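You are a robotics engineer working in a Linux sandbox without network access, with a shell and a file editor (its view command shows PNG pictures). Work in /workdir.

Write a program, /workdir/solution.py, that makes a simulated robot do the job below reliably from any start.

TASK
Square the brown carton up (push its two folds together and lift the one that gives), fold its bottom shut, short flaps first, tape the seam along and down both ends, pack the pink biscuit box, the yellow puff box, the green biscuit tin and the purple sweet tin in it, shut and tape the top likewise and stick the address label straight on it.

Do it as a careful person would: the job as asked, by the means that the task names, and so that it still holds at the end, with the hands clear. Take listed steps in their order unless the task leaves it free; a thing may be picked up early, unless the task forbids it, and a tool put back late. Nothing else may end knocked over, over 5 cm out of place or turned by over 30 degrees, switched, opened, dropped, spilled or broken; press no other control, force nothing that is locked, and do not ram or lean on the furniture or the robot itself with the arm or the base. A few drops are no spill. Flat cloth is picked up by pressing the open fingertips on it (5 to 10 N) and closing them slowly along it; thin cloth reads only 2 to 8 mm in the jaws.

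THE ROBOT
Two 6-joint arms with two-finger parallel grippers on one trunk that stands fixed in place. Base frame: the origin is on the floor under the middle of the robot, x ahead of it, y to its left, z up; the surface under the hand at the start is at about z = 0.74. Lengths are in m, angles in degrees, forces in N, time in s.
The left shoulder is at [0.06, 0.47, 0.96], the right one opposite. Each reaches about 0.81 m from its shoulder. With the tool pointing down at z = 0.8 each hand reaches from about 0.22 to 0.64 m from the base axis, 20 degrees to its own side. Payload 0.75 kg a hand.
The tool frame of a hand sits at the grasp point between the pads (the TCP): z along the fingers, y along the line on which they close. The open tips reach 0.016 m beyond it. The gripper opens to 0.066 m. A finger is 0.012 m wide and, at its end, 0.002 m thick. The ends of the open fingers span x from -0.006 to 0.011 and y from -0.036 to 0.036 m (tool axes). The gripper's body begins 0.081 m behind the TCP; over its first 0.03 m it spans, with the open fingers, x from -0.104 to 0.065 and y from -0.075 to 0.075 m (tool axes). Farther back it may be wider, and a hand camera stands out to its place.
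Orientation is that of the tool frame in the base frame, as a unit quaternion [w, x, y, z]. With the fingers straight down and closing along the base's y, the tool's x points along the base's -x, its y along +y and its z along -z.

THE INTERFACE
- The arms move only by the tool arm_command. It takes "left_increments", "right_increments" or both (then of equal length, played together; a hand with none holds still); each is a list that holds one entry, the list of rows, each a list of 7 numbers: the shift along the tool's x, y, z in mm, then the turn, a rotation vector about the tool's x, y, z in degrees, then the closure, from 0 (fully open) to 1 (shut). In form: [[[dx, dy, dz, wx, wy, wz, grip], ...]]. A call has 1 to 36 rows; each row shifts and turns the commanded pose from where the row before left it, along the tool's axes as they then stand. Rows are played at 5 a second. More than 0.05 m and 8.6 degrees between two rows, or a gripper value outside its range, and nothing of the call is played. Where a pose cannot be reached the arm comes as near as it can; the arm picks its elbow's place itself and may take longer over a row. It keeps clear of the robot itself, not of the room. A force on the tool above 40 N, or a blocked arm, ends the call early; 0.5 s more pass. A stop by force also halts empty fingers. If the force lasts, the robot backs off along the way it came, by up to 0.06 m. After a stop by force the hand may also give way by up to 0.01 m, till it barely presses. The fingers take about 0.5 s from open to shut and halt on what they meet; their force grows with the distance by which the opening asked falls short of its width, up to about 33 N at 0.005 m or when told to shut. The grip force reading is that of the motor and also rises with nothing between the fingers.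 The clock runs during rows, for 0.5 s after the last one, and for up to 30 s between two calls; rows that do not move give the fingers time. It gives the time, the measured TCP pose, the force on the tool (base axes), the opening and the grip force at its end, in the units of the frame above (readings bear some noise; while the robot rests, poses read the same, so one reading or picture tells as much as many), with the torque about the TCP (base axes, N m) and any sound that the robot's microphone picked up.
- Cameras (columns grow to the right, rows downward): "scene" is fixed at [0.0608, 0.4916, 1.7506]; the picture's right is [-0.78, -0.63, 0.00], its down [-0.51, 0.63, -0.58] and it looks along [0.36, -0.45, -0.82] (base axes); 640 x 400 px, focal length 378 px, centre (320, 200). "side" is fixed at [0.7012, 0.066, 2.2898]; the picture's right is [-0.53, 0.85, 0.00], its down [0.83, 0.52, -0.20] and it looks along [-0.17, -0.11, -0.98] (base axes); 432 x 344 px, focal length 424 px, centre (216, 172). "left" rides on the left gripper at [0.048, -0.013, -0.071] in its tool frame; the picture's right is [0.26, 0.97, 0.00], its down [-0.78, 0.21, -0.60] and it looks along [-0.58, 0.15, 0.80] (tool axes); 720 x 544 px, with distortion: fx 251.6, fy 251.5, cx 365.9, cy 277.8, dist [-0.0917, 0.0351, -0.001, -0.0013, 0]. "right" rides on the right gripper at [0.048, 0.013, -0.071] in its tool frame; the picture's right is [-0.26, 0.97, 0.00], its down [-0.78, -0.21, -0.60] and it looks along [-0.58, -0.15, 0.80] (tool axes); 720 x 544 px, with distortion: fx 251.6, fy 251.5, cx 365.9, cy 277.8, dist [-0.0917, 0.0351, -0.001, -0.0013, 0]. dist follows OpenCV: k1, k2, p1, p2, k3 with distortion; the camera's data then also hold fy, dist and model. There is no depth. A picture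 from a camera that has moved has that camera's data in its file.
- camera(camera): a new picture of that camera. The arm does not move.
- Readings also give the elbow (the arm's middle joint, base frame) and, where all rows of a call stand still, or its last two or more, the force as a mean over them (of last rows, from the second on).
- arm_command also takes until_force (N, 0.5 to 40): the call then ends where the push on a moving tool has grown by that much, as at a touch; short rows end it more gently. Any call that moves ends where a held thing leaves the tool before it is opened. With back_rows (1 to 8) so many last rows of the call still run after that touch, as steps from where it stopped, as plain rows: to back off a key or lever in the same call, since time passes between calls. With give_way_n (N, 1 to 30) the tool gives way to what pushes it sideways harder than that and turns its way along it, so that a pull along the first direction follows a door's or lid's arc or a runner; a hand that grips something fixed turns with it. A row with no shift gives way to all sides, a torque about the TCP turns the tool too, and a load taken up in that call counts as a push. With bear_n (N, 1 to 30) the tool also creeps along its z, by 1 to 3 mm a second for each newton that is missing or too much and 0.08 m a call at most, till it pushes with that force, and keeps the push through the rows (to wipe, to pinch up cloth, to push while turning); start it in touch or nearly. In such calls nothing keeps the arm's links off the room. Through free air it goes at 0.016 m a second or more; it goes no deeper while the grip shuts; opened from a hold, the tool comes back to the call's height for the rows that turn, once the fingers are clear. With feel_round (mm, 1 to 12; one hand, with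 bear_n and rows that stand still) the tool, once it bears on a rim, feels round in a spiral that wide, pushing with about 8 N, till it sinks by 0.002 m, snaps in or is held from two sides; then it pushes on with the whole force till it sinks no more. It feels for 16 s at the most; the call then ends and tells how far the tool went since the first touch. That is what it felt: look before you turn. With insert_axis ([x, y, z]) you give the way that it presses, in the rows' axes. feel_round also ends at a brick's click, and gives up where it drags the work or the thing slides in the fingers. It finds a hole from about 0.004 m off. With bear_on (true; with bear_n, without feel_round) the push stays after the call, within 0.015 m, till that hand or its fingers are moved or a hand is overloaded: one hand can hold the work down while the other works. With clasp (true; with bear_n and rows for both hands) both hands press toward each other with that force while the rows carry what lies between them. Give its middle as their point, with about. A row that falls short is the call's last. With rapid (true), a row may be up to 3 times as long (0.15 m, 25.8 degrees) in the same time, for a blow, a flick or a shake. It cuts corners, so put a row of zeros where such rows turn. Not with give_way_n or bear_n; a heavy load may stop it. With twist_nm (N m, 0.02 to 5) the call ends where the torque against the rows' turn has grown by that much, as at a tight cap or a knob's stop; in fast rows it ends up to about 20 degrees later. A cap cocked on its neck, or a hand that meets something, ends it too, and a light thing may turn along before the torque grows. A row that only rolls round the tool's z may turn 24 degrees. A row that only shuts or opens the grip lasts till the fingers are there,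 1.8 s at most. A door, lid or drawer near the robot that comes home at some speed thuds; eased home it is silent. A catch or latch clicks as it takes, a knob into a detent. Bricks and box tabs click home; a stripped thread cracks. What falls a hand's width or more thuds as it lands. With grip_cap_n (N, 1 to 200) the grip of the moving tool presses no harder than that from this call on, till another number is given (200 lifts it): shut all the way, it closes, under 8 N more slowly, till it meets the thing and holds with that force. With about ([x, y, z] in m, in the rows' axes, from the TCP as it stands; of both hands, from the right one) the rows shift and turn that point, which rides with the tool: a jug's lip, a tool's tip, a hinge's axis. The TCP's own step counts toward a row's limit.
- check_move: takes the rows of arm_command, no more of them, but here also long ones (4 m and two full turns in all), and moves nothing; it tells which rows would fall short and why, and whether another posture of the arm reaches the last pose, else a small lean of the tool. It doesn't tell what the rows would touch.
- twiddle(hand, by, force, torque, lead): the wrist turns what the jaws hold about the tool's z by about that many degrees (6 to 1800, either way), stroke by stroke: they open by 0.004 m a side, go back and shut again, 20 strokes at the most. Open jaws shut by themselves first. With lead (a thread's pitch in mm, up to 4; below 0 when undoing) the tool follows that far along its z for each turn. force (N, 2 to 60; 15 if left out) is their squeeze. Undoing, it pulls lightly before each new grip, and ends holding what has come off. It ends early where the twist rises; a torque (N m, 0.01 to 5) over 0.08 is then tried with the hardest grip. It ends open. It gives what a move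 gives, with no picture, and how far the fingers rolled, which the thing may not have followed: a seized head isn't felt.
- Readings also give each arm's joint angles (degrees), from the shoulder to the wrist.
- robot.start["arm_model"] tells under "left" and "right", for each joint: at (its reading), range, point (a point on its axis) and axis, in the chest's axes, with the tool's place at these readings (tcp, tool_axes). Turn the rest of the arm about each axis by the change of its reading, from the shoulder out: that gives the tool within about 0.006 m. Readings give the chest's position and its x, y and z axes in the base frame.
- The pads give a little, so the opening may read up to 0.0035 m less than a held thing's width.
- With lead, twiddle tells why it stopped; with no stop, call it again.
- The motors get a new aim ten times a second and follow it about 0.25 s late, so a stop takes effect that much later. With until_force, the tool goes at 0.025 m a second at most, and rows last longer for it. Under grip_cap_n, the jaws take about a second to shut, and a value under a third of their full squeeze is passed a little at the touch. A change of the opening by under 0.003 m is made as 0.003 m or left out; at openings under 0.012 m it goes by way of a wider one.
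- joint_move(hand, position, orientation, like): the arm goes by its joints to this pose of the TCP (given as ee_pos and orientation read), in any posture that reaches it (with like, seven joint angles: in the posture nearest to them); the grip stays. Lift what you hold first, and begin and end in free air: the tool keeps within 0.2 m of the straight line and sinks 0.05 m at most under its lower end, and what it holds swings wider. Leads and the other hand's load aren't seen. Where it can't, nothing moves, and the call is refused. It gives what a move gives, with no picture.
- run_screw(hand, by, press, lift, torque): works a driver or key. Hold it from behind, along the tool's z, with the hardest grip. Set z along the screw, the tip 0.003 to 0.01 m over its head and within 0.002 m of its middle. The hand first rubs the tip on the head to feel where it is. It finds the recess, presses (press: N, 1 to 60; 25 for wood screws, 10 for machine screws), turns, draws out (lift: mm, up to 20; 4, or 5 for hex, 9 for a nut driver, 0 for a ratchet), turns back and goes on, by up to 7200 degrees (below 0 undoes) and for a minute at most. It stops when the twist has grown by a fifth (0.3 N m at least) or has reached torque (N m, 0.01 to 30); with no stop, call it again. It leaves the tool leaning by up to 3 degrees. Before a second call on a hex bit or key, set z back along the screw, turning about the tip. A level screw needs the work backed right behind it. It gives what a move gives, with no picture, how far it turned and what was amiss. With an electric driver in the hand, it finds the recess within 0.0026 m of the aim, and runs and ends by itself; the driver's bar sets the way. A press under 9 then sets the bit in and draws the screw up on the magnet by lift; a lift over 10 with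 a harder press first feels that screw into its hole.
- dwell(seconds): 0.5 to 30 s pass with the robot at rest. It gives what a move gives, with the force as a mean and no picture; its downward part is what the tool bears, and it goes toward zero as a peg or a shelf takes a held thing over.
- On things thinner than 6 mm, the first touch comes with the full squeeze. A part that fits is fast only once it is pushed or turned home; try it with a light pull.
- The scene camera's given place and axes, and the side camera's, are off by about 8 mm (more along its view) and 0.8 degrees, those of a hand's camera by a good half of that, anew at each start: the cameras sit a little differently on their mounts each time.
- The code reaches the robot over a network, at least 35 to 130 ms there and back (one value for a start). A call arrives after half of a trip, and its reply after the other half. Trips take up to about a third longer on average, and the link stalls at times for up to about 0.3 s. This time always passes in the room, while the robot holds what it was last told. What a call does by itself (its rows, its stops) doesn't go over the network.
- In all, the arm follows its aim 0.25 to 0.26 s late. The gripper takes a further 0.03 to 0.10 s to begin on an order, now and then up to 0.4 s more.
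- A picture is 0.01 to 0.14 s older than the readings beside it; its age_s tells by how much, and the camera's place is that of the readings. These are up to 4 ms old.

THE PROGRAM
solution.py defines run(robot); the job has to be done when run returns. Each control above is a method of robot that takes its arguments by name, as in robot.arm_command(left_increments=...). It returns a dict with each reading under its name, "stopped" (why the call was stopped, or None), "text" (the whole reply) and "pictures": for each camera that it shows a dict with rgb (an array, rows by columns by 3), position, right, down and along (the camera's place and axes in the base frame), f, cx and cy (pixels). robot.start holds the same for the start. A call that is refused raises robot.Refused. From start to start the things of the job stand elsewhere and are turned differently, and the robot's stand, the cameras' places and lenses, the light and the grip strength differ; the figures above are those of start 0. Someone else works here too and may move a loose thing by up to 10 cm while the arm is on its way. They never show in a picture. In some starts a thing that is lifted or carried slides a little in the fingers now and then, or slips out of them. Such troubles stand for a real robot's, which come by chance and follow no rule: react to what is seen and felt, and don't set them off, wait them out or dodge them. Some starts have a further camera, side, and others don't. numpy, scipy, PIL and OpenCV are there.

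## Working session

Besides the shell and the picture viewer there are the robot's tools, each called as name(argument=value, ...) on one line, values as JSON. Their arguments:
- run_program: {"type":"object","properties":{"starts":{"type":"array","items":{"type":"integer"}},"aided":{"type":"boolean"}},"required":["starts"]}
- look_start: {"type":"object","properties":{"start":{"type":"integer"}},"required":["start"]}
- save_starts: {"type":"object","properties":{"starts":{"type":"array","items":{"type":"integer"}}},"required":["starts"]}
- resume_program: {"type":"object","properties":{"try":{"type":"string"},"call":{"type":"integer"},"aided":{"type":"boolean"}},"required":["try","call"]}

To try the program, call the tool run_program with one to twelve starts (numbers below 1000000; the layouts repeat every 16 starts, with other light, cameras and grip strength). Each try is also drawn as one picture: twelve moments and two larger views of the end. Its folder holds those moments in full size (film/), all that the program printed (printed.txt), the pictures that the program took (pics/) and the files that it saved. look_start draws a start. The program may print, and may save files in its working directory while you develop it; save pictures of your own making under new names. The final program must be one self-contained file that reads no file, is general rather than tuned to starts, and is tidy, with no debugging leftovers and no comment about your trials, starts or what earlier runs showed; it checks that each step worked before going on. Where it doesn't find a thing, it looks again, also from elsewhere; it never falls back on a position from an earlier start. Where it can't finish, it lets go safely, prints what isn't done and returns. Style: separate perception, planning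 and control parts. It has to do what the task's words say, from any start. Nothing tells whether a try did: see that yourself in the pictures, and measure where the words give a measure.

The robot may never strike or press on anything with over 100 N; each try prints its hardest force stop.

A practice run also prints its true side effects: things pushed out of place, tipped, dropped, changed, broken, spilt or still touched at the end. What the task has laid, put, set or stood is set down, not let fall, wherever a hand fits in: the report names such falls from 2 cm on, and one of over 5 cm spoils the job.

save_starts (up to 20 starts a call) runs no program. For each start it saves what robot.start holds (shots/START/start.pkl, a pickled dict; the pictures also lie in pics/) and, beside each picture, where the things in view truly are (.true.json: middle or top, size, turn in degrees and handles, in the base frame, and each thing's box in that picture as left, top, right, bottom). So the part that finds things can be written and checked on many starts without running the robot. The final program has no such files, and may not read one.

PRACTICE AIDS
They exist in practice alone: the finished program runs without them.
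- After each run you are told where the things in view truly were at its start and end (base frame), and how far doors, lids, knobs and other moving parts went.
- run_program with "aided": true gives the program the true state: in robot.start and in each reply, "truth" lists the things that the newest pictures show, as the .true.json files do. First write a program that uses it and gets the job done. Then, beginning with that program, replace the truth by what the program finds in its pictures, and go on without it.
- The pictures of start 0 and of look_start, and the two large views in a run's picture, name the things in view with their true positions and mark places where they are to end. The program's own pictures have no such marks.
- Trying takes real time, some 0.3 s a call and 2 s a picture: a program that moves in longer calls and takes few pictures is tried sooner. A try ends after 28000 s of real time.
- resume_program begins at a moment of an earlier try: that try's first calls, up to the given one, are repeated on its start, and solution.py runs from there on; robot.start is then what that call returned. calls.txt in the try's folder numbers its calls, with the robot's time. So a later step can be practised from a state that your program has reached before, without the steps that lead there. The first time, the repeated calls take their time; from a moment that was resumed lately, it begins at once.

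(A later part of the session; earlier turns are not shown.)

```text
truly, parts that move: brown carton left bottom flap turns from 90 (shut) to 0 (open) degrees: 0 at the start, -0.9 to 165.1 on the way, 89.7 at the end; brown carton left wall turns from 90 (shut) to 0 (open) degrees: 2 at the start, 2 to 135 on the way, 87.4 at the end; brown carton front bottom flap turns from 90 (shut) to 0 (open) degrees: 0 at the start, -0.7 to 90.5 on the way, 90 at the end; brown carton left top flap turns from 90 (shut) to 0 (open) degrees: 0 at the start, 0 to 166.6 on the way, 96.1 at the end; brown carton front top flap turns from 90 (shut) to 0 (open) degrees: 0 at the start, -70.9 to 90.5 on the way, 90.4 at the end; brown carton back wall turns from 90 (shut) to 0 (open) degrees: 178 at the start, 45 to 178 on the way, 92.6 at the end; brown carton back bottom flap turns from 90 (shut) to 0 (open) degrees: 0 at the start, -0.6 to 90.5 on the way, 90 at the end; brown carton back top flap turns from 90 (shut) to 0 (open) degrees: 0 at the start, -65.2 to 90.5 on the way, 90.4 at the end
The carton is packed, taped and labelled.

start 316: the program ran to its end; ended at 894 s after 547 calls; force stops 0; side effects: none; picture: runs/136_start316/film.png
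truly, at the start (base frame, m): brown carton middle [0.423, -0.004, 0.742], turned -90.0 degrees; pink biscuit box middle [0.318, 0.374, 0.766], turned -38.0 degrees; brown carton inside top [0.381, -0.004, 0.818], turned -90.0 degrees; yellow puff box middle [0.378, 0.449, 0.766], turned -38.0 degrees; green biscuit tin middle [0.403, 0.307, 0.766], turned -38.0 degrees; purple sweet tin middle [0.463, 0.382, 0.766], turned -38.0 degrees; address label middle [0.619, -0.403, 0.815], turned -93.0 degrees; order board middle [0.383, 0.383, 0.744], turned -38.0 degrees; brown carton left bottom flap middle [0.34, 0.031, 0.748], turned to 0.0 degrees (shut 90.0, open 0.0); brown carton front bottom flap middle [0.336, -0.004, 0.742], turned to 0.0 degrees (shut 90.0, open 0.0); brown carton back bottom flap middle [0.336, -0.154, 0.751], turned to 0.0 degrees (shut 90.0, open 0.0); brown carton left wall middle [0.423, 0.031, 0.748], turned to 2.0 degrees (shut 90.0, open 0.0); brown carton right bottom flap middle [0.34, -0.189, 0.744], turned to -0.0 degrees (shut 90.0, open 0.0); brown carton back wall middle [0.423, -0.154, 0.751], turned to 178.0 degrees (shut 90.0, open 0.0); brown carton right wall middle [0.423, -0.189, 0.744], turned to 2.0 degrees (shut 90.0, open 0.0); brown carton left top flap middle [0.505, 0.031, 0.748], turned to 0.0 degrees (shut 90.0, open 0.0)
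truly, at the end (base frame, m): brown carton middle [0.457, 0.024, 0.79], turned -40.0 degrees; pink biscuit box middle [0.434, -0.01, 0.765], turned -39.0 degrees; brown carton inside top [0.408, -0.035, 0.748], turned -40.0 degrees; yellow puff box middle [0.389, -0.063, 0.765], turned -40.0 degrees; green biscuit tin middle [0.437, -0.017, 0.802], turned 7.0 degrees; purple sweet tin middle [0.394, -0.064, 0.802], turned 12.0 degrees; address label middle [0.394, -0.058, 0.84], turned 50.0 degrees; blue tape gun middle [0.429, -0.415, 0.769], turned 7.0 degrees; order board middle [0.383, 0.384, 0.744], turned -38.0 degrees; brown carton right top flap middle [0.467, -0.085, 0.831], turned to 94.5 degrees (shut 90.0, open 0.0); brown carton back top flap middle [0.389, -0.069, 0.838], turned to 90.4 degrees (shut 90.0, open 0.0); brown carton back wall middle [0.364, -0.099, 0.79], turned to 92.6 degrees (shut 90.0, open 0.0); brown carton right wall middle [0.497, -0.109, 0.79], turned to 87.4 degrees (shut 90.0, open 0.0); label feeder middle [0.645, -0.404, 0.777], turned -93.0 degrees; brown carton left top flap middle [0.355, 0.011, 0.832], turned to 93.7 degrees (shut 90.0, open 0.0); brown carton front top flap middle [0.433, -0.005, 0.838], turned to 90.4 degrees (shut 90.0, open 0.0)
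truly, parts that move: brown carton left bottom flap turns from 90 (shut) to 0 (open) degrees: 0 at the start, 0 to 169.5 on the way, 89.7 at the end; brown carton front bottom flap turns from 90 (shut) to 0 (open) degrees: 0 at the start, -1.9 to 90.5 on the way, 90 at the end; brown carton back bottom flap turns from 90 (shut) to 0 (open) degrees: 0 at the start, -2.2 to 90.5 on the way, 90 at the end; brown carton left wall turns from 90 (shut) to 0 (open) degrees: 2 at the start, 2 to 135 on the way, 87.4 at the end; brown carton right bottom flap turns from 90 (shut) to 0 (open) degrees: -0 at the start, -0.5 to 164.3 on the way, 89.7 at the end; brown carton back wall turns from 90 (shut) to 0 (open) degrees: 178 at the start, 45 to 178 on the way, 92.6 at the end; brown carton right wall turns from 90 (shut) to 0 (open) degrees: 2 at the start, 2 to 135 on the way, 87.4 at the end; brown carton left top flap turns from 90 (shut) to 0 (open) degrees: 0 at the start, 0 to 162.5 on the way, 93.7 at the end
The carton is packed, taped and labelled.

start 317: the program ran to its end; ended at 938 s after 559 calls; force stops 0; side effects: none; picture: runs/136_start317/film.png
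truly, at the start (base frame, m): brown carton middle [0.436, -0.028, 0.742], turned -121.0 degrees; pink biscuit box middle [0.422, 0.458, 0.766], turned -158.0 degrees; brown carton inside top [0.4, -0.007, 0.818], turned -121.0 degrees; yellow puff box middle [0.458, 0.369, 0.766], turned -158.0 degrees; green biscuit tin middle [0.322, 0.417, 0.766], turned -158.0 degrees; purple sweet tin middle [0.358, 0.328, 0.766], turned -158.0 degrees; address label middle [0.619, -0.408, 0.815], turned -88.0 degrees; brown carton back bottom flap middle [0.286, -0.113, 0.751], turned to 0.0 degrees (shut 90.0, open 0.0); brown carton front bottom flap middle [0.362, 0.016, 0.742], turned to 0.0 degrees (shut 90.0, open 0.0); brown carton left bottom flap middle [0.383, 0.044, 0.748], turned to 0.0 degrees (shut 90.0, open 0.0); order board middle [0.398, 0.397, 0.744], turned -158.0 degrees; brown carton back wall middle [0.36, -0.157, 0.751], turned to 178.0 degrees (shut 90.0, open 0.0); brown carton left wall middle [0.454, 0.002, 0.748], turned to 2.0 degrees (shut 90.0, open 0.0); brown carton back top flap middle [0.435, -0.201, 0.751], turned to 0.0 degrees (shut 90.0, open 0.0); brown carton front top flap middle [0.511, -0.072, 0.742], turned to 0.0 degrees (shut 90.0, open 0.0); brown carton left top flap middle [0.525, -0.04, 0.748], turned to 0.0 degrees (shut 90.0, open 0.0)
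truly, at the end (base frame, m): brown carton middle [0.444, 0.019, 0.79], turned -39.0 degrees; pink biscuit box middle [0.42, -0.015, 0.765], turned -39.0 degrees; brown carton inside top [0.396, -0.041, 0.748], turned -39.0 degrees; yellow puff box middle [0.378, -0.07, 0.765], turned -40.0 degrees; green biscuit tin middle [0.423, -0.019, 0.802], turned -105.0 degrees; purple sweet tin middle [0.385, -0.07, 0.802], turned -111.0 degrees; address label middle [0.38, -0.067, 0.84], turned 51.0 degrees; blue tape gun middle [0.413, -0.42, 0.769], turned 8.0 degrees; order board middle [0.398, 0.397, 0.744], turned -158.0 degrees; brown carton right top flap middle [0.456, -0.09, 0.83], turned to 96.6 degrees (shut 90.0, open 0.0); brown carton back top flap middle [0.377, -0.075, 0.838], turned to 90.5 degrees (shut 90.0, open 0.0); brown carton back wall middle [0.353, -0.105, 0.79], turned to 92.5 degrees (shut 90.0, open 0.0); brown carton right wall middle [0.486, -0.113, 0.79], turned to 87.5 degrees (shut 90.0, open 0.0); label feeder middle [0.646, -0.407, 0.777], turned -88.0 degrees; brown carton front top flap middle [0.42, -0.011, 0.838], turned to 90.4 degrees (shut 90.0, open 0.0); brown carton back bottom flap middle [0.377, -0.075, 0.742], turned to 90.0 degrees (shut 90.0, open 0.0)
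truly, parts that move: brown carton back bottom flap turns from 90 (shut) to 0 (open) degrees: 0 at the start, -1.1 to 90.5 on the way, 90 at the end; brown carton front bottom flap turns from 90 (shut) to 0 (open) degrees: 0 at the start, -1.4 to 90.5 on the way, 90 at the end; brown carton left bottom flap turns from 90 (shut) to 0 (open) degrees: 0 at the start, -0.3 to 162.6 on the way, 89.7 at the end; brown carton back wall turns from 90 (shut) to 0 (open) degrees: 178 at the start, 45 to 178 on the way, 92.5 at the end; brown carton left wall turns from 90 (shut) to 0 (open) degrees: 2 at the start, 2 to 135 on the way, 87.5 at the end; brown carton back top flap turns from 90 (shut) to 0 (open) degrees: 0 at the start, -70.2 to 90.5 on the way, 90.5 at the end; brown carton front top flap turns from 90 (shut) to 0 (open) degrees: 0 at the start, -69.1 to 90.4 on the way, 90.4 at the end; brown carton left top flap turns from 90 (shut) to 0 (open) degrees: 0 at the start, 0 to 162.8 on the way, 95.3 at the end
Trouble in trying to pack the purple sweet tin: the purple sweet tin is not in the fingers
The carton is packed, taped and labelled.

start 318: the program ran to its end; ended at 902 s after 541 calls; force stops 0; side effects: none; picture: runs/136_start318/film.png
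truly, at the start (base frame, m): brown carton middle [0.433, 0.021, 0.742], turned -81.0 degrees; pink biscuit box middle [0.411, 0.398, 0.766], turned -103.0 degrees; brown carton inside top [0.391, 0.014, 0.818], turned -81.0 degrees; yellow puff box middle [0.505, 0.377, 0.766], turned -103.0 degrees; green biscuit tin middle [0.387, 0.293, 0.766], turned -103.0 degrees; purple sweet tin middle [0.481, 0.272, 0.766], turned -103.0 degrees; address label middle [0.669, -0.38, 0.815], turned -92.0 degrees; brown carton front bottom flap middle [0.348, 0.007, 0.742], turned to 0.0 degrees (shut 90.0, open 0.0); order board middle [0.448, 0.344, 0.744], turned -103.0 degrees; brown carton left bottom flap middle [0.346, 0.042, 0.748], turned to 0.0 degrees (shut 90.0, open 0.0); brown carton back bottom flap middle [0.372, -0.141, 0.751], turned to 0.0 degrees (shut 90.0, open 0.0); brown carton left wall middle [0.427, 0.055, 0.748], turned to 2.0 degrees (shut 90.0, open 0.0); brown carton right bottom flap middle [0.381, -0.175, 0.744], turned to -0.0 degrees (shut 90.0, open 0.0); brown carton back wall middle [0.457, -0.127, 0.751], turned to 178.0 degrees (shut 90.0, open 0.0); brown carton right wall middle [0.463, -0.162, 0.744], turned to 2.0 degrees (shut 90.0, open 0.0); brown carton left top flap middle [0.508, 0.069, 0.748], turned to 0.0 degrees (shut 90.0, open 0.0)
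truly, at the end (base frame, m): brown carton middle [0.452, 0.022, 0.79], turned -40.0 degrees; pink biscuit box middle [0.428, -0.011, 0.765], turned -40.0 degrees; brown carton inside top [0.402, -0.036, 0.748], turned -40.0 degrees; yellow puff box middle [0.383, -0.063, 0.765], turned -40.0 degrees; green biscuit tin middle [0.429, -0.016, 0.802], turned -53.0 degrees; purple sweet tin middle [0.388, -0.063, 0.802], turned -54.0 degrees; address label middle [0.386, -0.061, 0.84], turned 50.0 degrees; blue tape gun middle [0.47, -0.372, 0.769], turned 8.0 degrees; order board middle [0.448, 0.344, 0.744], turned -103.0 degrees; brown carton right top flap middle [0.46, -0.088, 0.829], turned to 98.1 degrees (shut 90.0, open 0.0); brown carton back top flap middle [0.382, -0.07, 0.838], turned to 90.5 degrees (shut 90.0, open 0.0); brown carton back wall middle [0.357, -0.099, 0.79], turned to 92.6 degrees (shut 90.0, open 0.0); brown carton right wall middle [0.49, -0.111, 0.79], turned to 87.4 degrees (shut 90.0, open 0.0); label feeder middle [0.695, -0.381, 0.777], turned -92.0 degrees; brown carton front top flap middle [0.427, -0.007, 0.838], turned to 90.5 degrees (shut 90.0, open 0.0); brown carton left top flap middle [0.349, 0.011, 0.829], turned to 97.6 degrees (shut 90.0, open 0.0)
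truly, parts that move: brown carton front bottom flap turns from 90 (shut) to 0 (open) degrees: 0 at the start, -0.8 to 90.5 on the way, 90 at the end; brown carton left bottom flap turns from 90 (shut) to 0 (open) degrees: 0 at the start, 0 to 165.2 on the way, 89.7 at the end; brown carton back bottom flap turns from 90 (shut) to 0 (open) degrees: 0 at the start, -0.6 to 90.6 on the way, 90 at the end; brown carton left wall turns from 90 (shut) to 0 (open) degrees: 2 at the start, 2 to 135 on the way, 87.4 at the end; brown carton right bottom flap turns from 90 (shut) to 0 (open) degrees: -0 at the start, -0.7 to 169.4 on the way, 89.7 at the end; brown carton back wall turns from 90 (shut) to 0 (open) degrees: 178 at the start, 45 to 178 on the way, 92.6 at the end; brown carton right wall turns from 90 (shut) to 0 (open) degrees: 2 at the start, 2 to 135 on the way, 87.4 at the end; brown carton left top flap turns from 90 (shut) to 0 (open) degrees: 0 at the start, 0 to 167.1 on the way, 97.6 at the end
The carton is packed, taped and labelled.

start 319: the program ran to its end; ended at 909 s after 539 calls; force stops 0; side effects: none; picture: runs/136_start319/film.png
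truly, at the start (base frame, m): brown carton middle [0.478, 0.012, 0.742], turned -100.0 degrees; pink biscuit box middle [0.376, 0.378, 0.766], turned -80.0 degrees; brown carton inside top [0.437, 0.02, 0.818], turned -100.0 degrees; yellow puff box middle [0.47, 0.394, 0.766], turned -80.0 degrees; green biscuit tin middle [0.394, 0.271, 0.766], turned -80.0 degrees; purple sweet tin middle [0.489, 0.288, 0.766], turned -80.0 degrees; address label middle [0.668, -0.483, 0.815], turned -92.0 degrees; order board middle [0.431, 0.342, 0.744], turned -80.0 degrees; brown carton back bottom flap middle [0.367, -0.12, 0.751], turned to 0.0 degrees (shut 90.0, open 0.0); brown carton front bottom flap middle [0.393, 0.027, 0.742], turned to 0.0 degrees (shut 90.0, open 0.0); brown carton left bottom flap middle [0.403, 0.061, 0.748], turned to 0.0 degrees (shut 90.0, open 0.0); brown carton back wall middle [0.452, -0.135, 0.751], turned to 178.0 degrees (shut 90.0, open 0.0); brown carton right wall middle [0.446, -0.17, 0.744], turned to 2.0 degrees (shut 90.0, open 0.0); brown carton left wall middle [0.484, 0.047, 0.748], turned to 2.0 degrees (shut 90.0, open 0.0); brown carton back top flap middle [0.537, -0.151, 0.751], turned to 0.0 degrees (shut 90.0, open 0.0); brown carton front top flap middle [0.563, -0.003, 0.742], turned to 0.0 degrees (shut 90.0, open 0.0)
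truly, at the end (base frame, m): brown carton middle [0.453, 0.022, 0.79], turned -40.0 degrees; pink biscuit box middle [0.428, -0.011, 0.765], turned -39.0 degrees; brown carton inside top [0.403, -0.037, 0.748], turned -40.0 degrees; yellow puff box middle [0.384, -0.065, 0.765], turned -40.0 degrees; green biscuit tin middle [0.431, -0.015, 0.802], turned -31.0 degrees; purple sweet tin middle [0.391, -0.062, 0.802], turned -30.0 degrees; address label middle [0.387, -0.062, 0.84], turned 49.0 degrees; order board middle [0.431, 0.342, 0.744], turned -80.0 degrees; blue tape gun middle [0.468, -0.471, 0.769], turned 10.0 degrees; brown carton right top flap middle [0.461, -0.088, 0.83], turned to 96.7 degrees (shut 90.0, open 0.0); brown carton back top flap middle [0.383, -0.07, 0.838], turned to 90.4 degrees (shut 90.0, open 0.0); brown carton back wall middle [0.358, -0.099, 0.79], turned to 92.5 degrees (shut 90.0, open 0.0); brown carton right wall middle [0.491, -0.111, 0.79], turned to 87.5 degrees (shut 90.0, open 0.0); brown carton front top flap middle [0.428, -0.007, 0.838], turned to 90.4 degrees (shut 90.0, open 0.0); brown carton left top flap middle [0.35, 0.01, 0.831], turned to 95.3 degrees (shut 90.0, open 0.0); brown carton back bottom flap middle [0.383, -0.07, 0.742], turned to 90.0 degrees (shut 90.0, open 0.0)
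truly, parts that move: brown carton back bottom flap turns from 90 (shut) to 0 (open) degrees: 0 at the start, 0 to 90.5 on the way, 90 at the end; brown carton front bottom flap turns from 90 (shut) to 0 (open) degrees: 0 at the start, 0 to 90.5 on the way, 90 at the end; brown carton left bottom flap turns from 90 (shut) to 0 (open) degrees: 0 at the start, 0 to 165.6 on the way, 89.7 at the end; brown carton back wall turns from 90 (shut) to 0 (open) degrees: 178 at the start, 45 to 178 on the way, 92.5 at the end; brown carton right wall turns from 90 (shut) to 0 (open) degrees: 2 at the start, 2 to 135 on the way, 87.5 at the end; brown carton left wall turns from 90 (shut) to 0 (open) degrees: 2 at the start, 2 to 135 on the way, 87.5 at the end; brown carton back top flap turns from 90 (shut) to 0 (open) degrees: 0 at the start, -71.3 to 90.5 on the way, 90.4 at the end; brown carton front top flap turns from 90 (shut) to 0 (open) degrees: 0 at the start, -69.4 to 90.5 on the way, 90.4 at the end
The carton is packed, taped and labelled.
```

```bash
cd /workdir/dev; cat ends.py; python3 ends.py 136 0 5 /workdir/v/a.png; python3 ends.py 136 5 10 /workdir/v/b.png; ls /workdir/runs/136_start317 /workdir/runs/136_start317/film; ls /workdir/runs/136_start317/pics | wc -l
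```

```text
import glob,sys,cv2,json,numpy as np
rows=[]
for d in sorted(glob.glob(f'/workdir/runs/{sys.argv[1]}_start*/'))[int(sys.argv[2]):int(sys.argv[3])]:
    P=sorted((int(f.split('/')[-1].split('_')[0]),f) for f in glob.glob(d+'pics/*.png') if '/000_' not in f)
    ks=[i for i in range(1,len(P)-2) if P[i][0]-P[i-1][0]>=40 and 'right' in P[i][1] and P[i][0]>250]
    def first(i,h): return next(f for n,f in P[i+1:] if h in f.split('/')[-1])
    fs=[first(k,h) for k in (ks[0],ks[-1]) for h in('left','right')]+[P[-1][1]]; ims=[]
    for f in fs:
        im=cv2.imread(f)[::-1,::-1][200:520,170:550]; im=np.uint8(255*(im/max(120,np.percentile(im,99.5))).clip(0,1)**0.7); ims.append(cv2.resize(im,(300,252),interpolation=cv2.INTER_AREA))
    r=np.hstack(ims); cv2.putText(r,d.split('start')[1][:-1],(4,18),0,0.6,(0,0,255),2); rows.append(r)
cv2.imwrite(sys.argv[4],np.vstack(rows))
/workdir/runs/136_start317:
calls.txt
film
film.png
pics
printed.txt
solution.py

/workdir/runs/136_start317/film:
00_0s.png
01_37s.png
02_78s.png
03_114s.png
04_161s.png
05_222s.png
06_313s.png
07_436s.png
08_615s.png
09_721s.png
10_842s.png
11_938s.png
206
```

View /workdir/v/a.png

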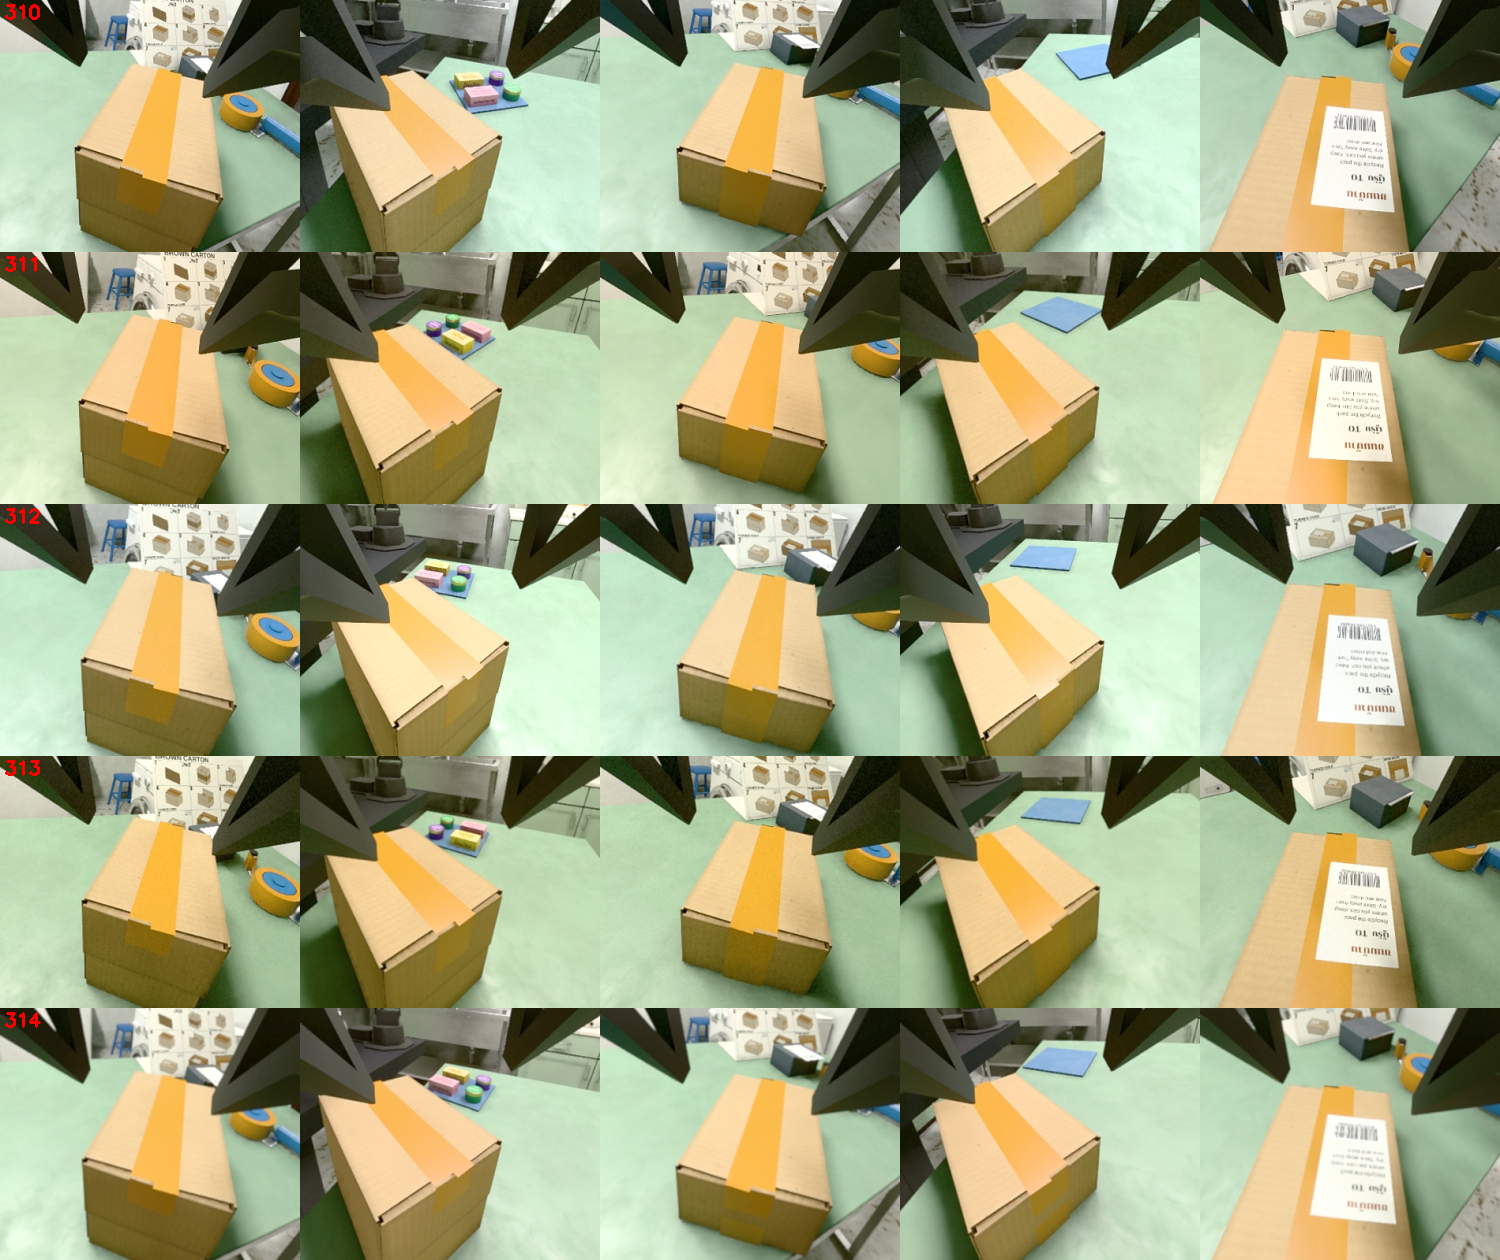

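View /workdir/v/b.png

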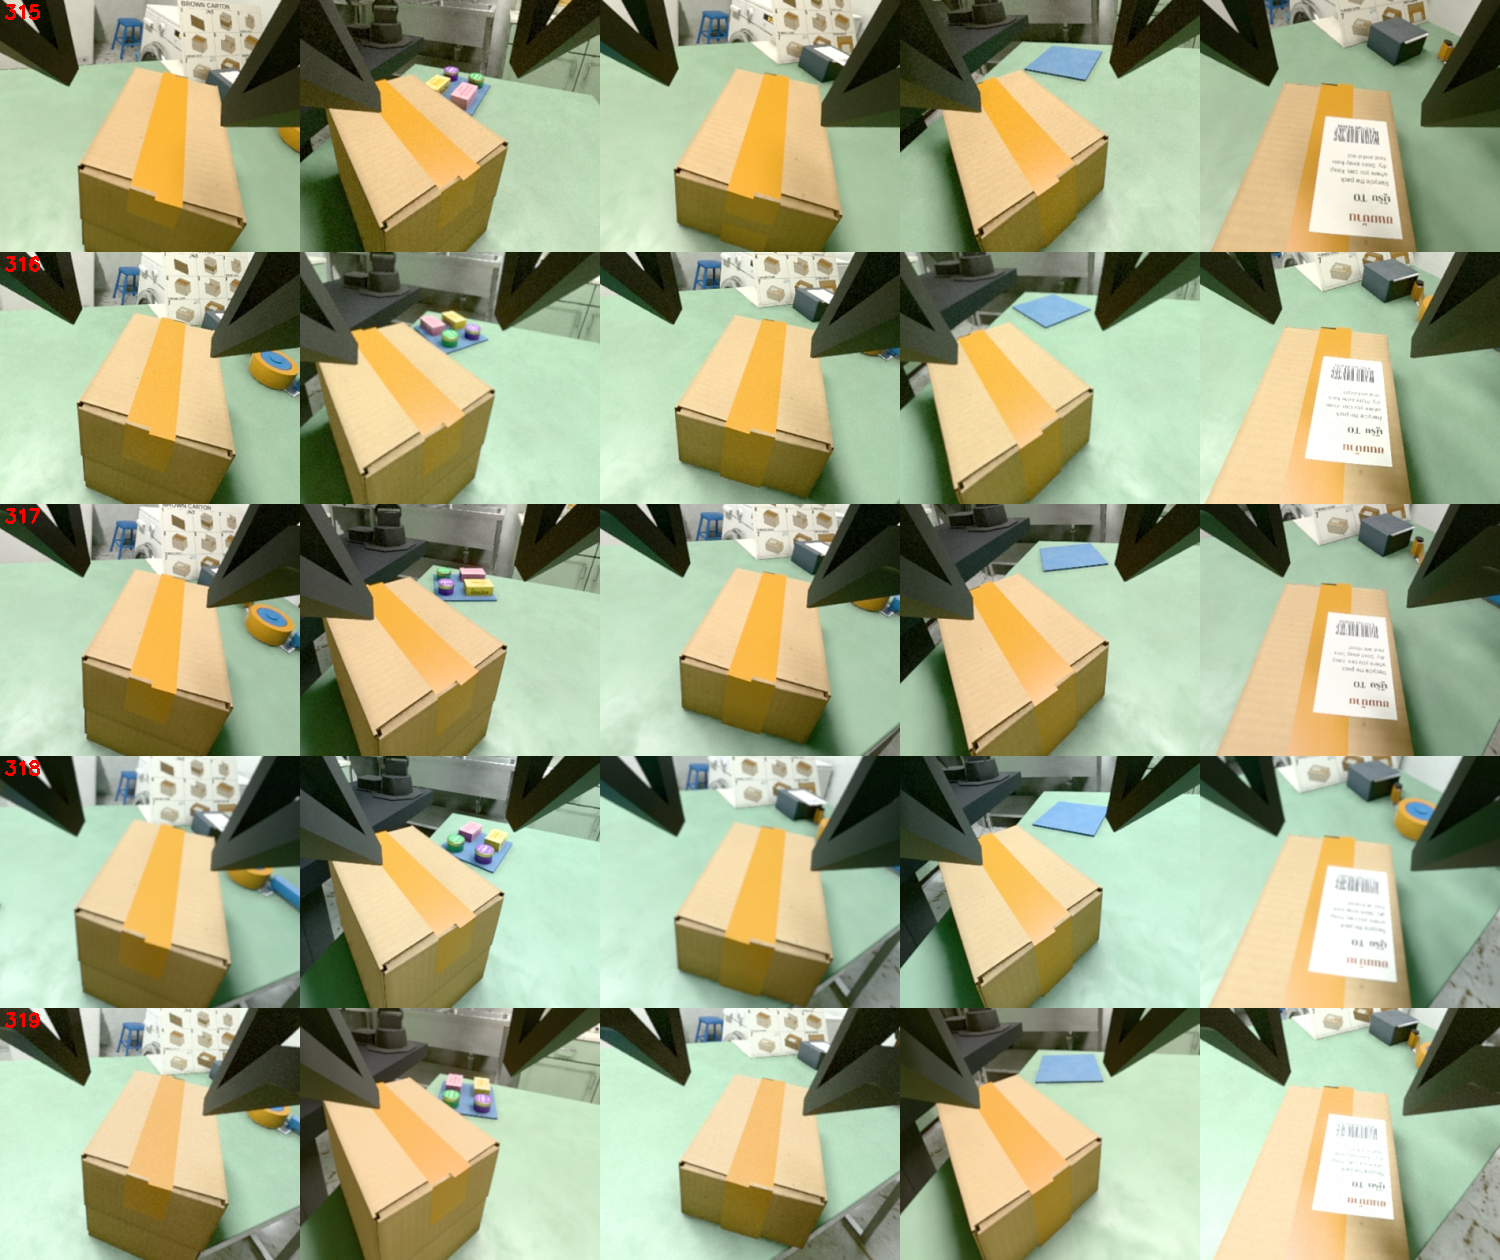

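```bash
cd /workdir/runs/136_start317; cat printed.txt; ls pics | grep png | awk -F_ '$1>300 && $1<440' | tr '\n' ' '; echo; sed -n 1,3p calls.txt | cut -c1-250; grep -n "def pack" -A75 /workdir/solution.py | head -150
```

```text
Trouble in trying to pack the purple sweet tin: the purple sweet tin is not in the fingers
The carton is packed, taped and labelled.
326_right.png 329_left.png 333_right.png 336_left.png 337_right.png 349_left.png 350_right.png 365_left.png 366_right.png 376_left.png 377_right.png 381_left.png 386_left.png 397_left.png 402_left.png 413_left.png 417_left.png 429_left.png 433_left.png 
1 1.0 s joint_move
2 2.9 s joint_move
3 5.5 s arm_command
1935:    def pack(self, name):
1936-        body, left = self.body, self.left
1937-        body.travel(right=PARK)
1938-        hold, size = gripping_goods(name), (BOX_SIZE if name in BOXES else TIN_SIZE)
1939-        rim, place = self.carton.rim, place_in_carton(name)
1940-        way_in = [within_reach("left", rim @ shifted(place, (-inward * place[0, 3], 0, up)) @ hold, 0.585)
1941-                  for inward, up in ((1, 0.1 - place[2, 3] + size[2]), (0.6, 0.1), (0.1, 0.02), (0, 0))]
1942-
1943-        def grasp_of(place):
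1944-            turn = wrap(heading(place[:3, 0]) + 70, 180) - 70 if name in BOXES else 0
1945-            return flat_pose(*place[:2, 3], turn, place[2, 3]) @ hold
1946-
1947-        grasp = grasp_of(self.see_thing(name))
1948-        for _ in range(3):
1949-            body.approach(0.15, {"left": OPEN}, left=[within_reach("left", raised(grasp, 0.13)), raised(grasp, 0.05),
1950-                                                      grasp, *carrying(grasp, way_in[0]), *way_in])
1951-            seen = find_thing(body.views("left")[0], name, self.things[name])
1952-            if seen is None:
1953-                break
1954-            grasp, before, self.things[name] = grasp_of(seen), grasp, seen
1955-            if is_near(grasp, before, 0.015, 10):
1956-                break
1957-            body.move(0.15, left=within_reach("left", raised(before, 0.13)))
1958-        body.move(0.06, left=[raised(grasp, 0.03), grasp])
1959-        body.hold(6, cap=9, left=SHUT)
1960-        require(abs(left.width - size[1] + 0.001) < 0.004, f"the {name} is not in the fingers")
1961-        left.held = block(inv(hold), size, (0, 0, -size[2] / 2))
1962-        body.move(0.13, left=[*carrying(grasp, way_in[0]), *way_in[:2]])
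1963-        require(left.width > size[1] - 0.006, f"the {name} has slipped out")
1964-        body.move(0.08, left=way_in[2])
1965-        body.move(0.04, left=way_in[3])
1966-        require(left.width > size[1] - 0.006, f"the {name} has slipped out")
1967-        left.held = NOTHING
1968-        body.hold(3, left=closure(size[1] + 0.007))
1969-        body.move(0.1, left=way_in[2::-1])
1970-
1971-    def stick_label(self):
1972-        body = self.body
1973-        if not len(self.right.held):
1974-            if not is_near(self.see_carton(spread=(2, 0, 0, 0, 0)).middle, TAPING_PLACE, 0.04, 15):
1975-                self.drag_carton(TAPING_PLACE)
1976-            if not self.label_taken or self.see_label_on(self.carton.rim) is None:
1977-                self.take_label()
1978-        if len(self.right.held):
1979-            self.lay_label()
1980-        else:
1981-            self.hold_label_down()
1982-        self.dab(-0.02, -0.042)
1983-        body.press(left=0)
1984-        body.move(0.1, left=self.carton.rim @ on_label(0, 0.08))
1985-        stuck = self.see_label_on(self.see_carton(spread=(2, 0, 0, 0, 0)).rim)
1986-        require(stuck is not None, "the label is not seen on the carton")
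1987-        require(abs(wrap(heading(stuck[:3, 0]) - self.carton.yaw - 90, 180)) < 8, "the label is askew")
1988-
1989-    def take_label(self):
1990-        body, label = self.body, self.see_thing(LABEL)
1991-        body.approach(0.08, {"right": closure(0.026)}, right=[
1992-            label @ pinching_label(*place) for place in ((-0.09, 0.07), (-0.075, 0), (-0.045, 0), (-0.035, 0.15, 80))])
1993-        body.move(0.04, right=label @ pinching_label(-0.045, 0))
1994-        body.hold(4, cap=200, right=SHUT)
1995-        self.label_taken, self.right.held = True, LABEL_OUTLINE
1996-        body.move(0.03, right=[label @ pinching_label(-0.043, 0.02), label @ pinching_label(-0.038, 0.05)])
1997-        body.move(0.05, right=[label @ pinching_label(-0.038, 0.1, 65), label @ pinching_label(-0.038, 0.15, 80)])
1998-
1999-    def lay_label(self):
2000-        """Let the label's far end down on the carton, hold it there with the left hand, and slip the right one off."""
2001-        body, turn = self.body, np.zeros(3)
2002-
2003-        def laying(*way):
2004-            return [within_reach("right", self.carton.rim @ laying_label(*place, turn), 0.59) for place in way]
2005-
2006-        for _ in range(3):
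2007-            rim = self.carton.rim
2008-            body.approach(0.08, right=laying((-0.04, 0.15), (-0.026, 0.085), (-0.042, 0.008)))
2009-            if is_near(rim, self.see_carton(spread=(2, 0, 0, 0, 0), hands=["left"]).rim, 0.01, 3):
2010-                break
```

```bash
cd /workdir/runs/136_start317; python3 - <<'E'
import cv2,numpy as np
ims=[]
for n in (413,417,429,433):
    im=cv2.imread(f'pics/{n}_left.png')[::-1,::-1]; im=cv2.resize(im,(600,453)); cv2.putText(im,str(n),(5,25),0,0.8,(0,0,255),2); ims.append(im)
import glob
print(sorted(glob.glob('pics/4[3-5]*.png')))
for f in sorted(glob.glob('pics/4[3-5]*left.png'))[1:3]:
    im=cv2.imread(f)[::-1,::-1]; im=cv2.resize(im,(600,453)); cv2.putText(im,f,(5,25),0,0.8,(0,0,255),2); ims.append(im)
while len(ims)<6: ims.append(np.zeros_like(ims[0]))
cv2.imwrite('/workdir/v/a.png',np.vstack([np.hstack(ims[:3]),np.hstack(ims[3:6])]))
E
```

```text
['pics/433_left.png', 'pics/449_left.png', 'pics/452_left.png', 'pics/456_left.png']
```

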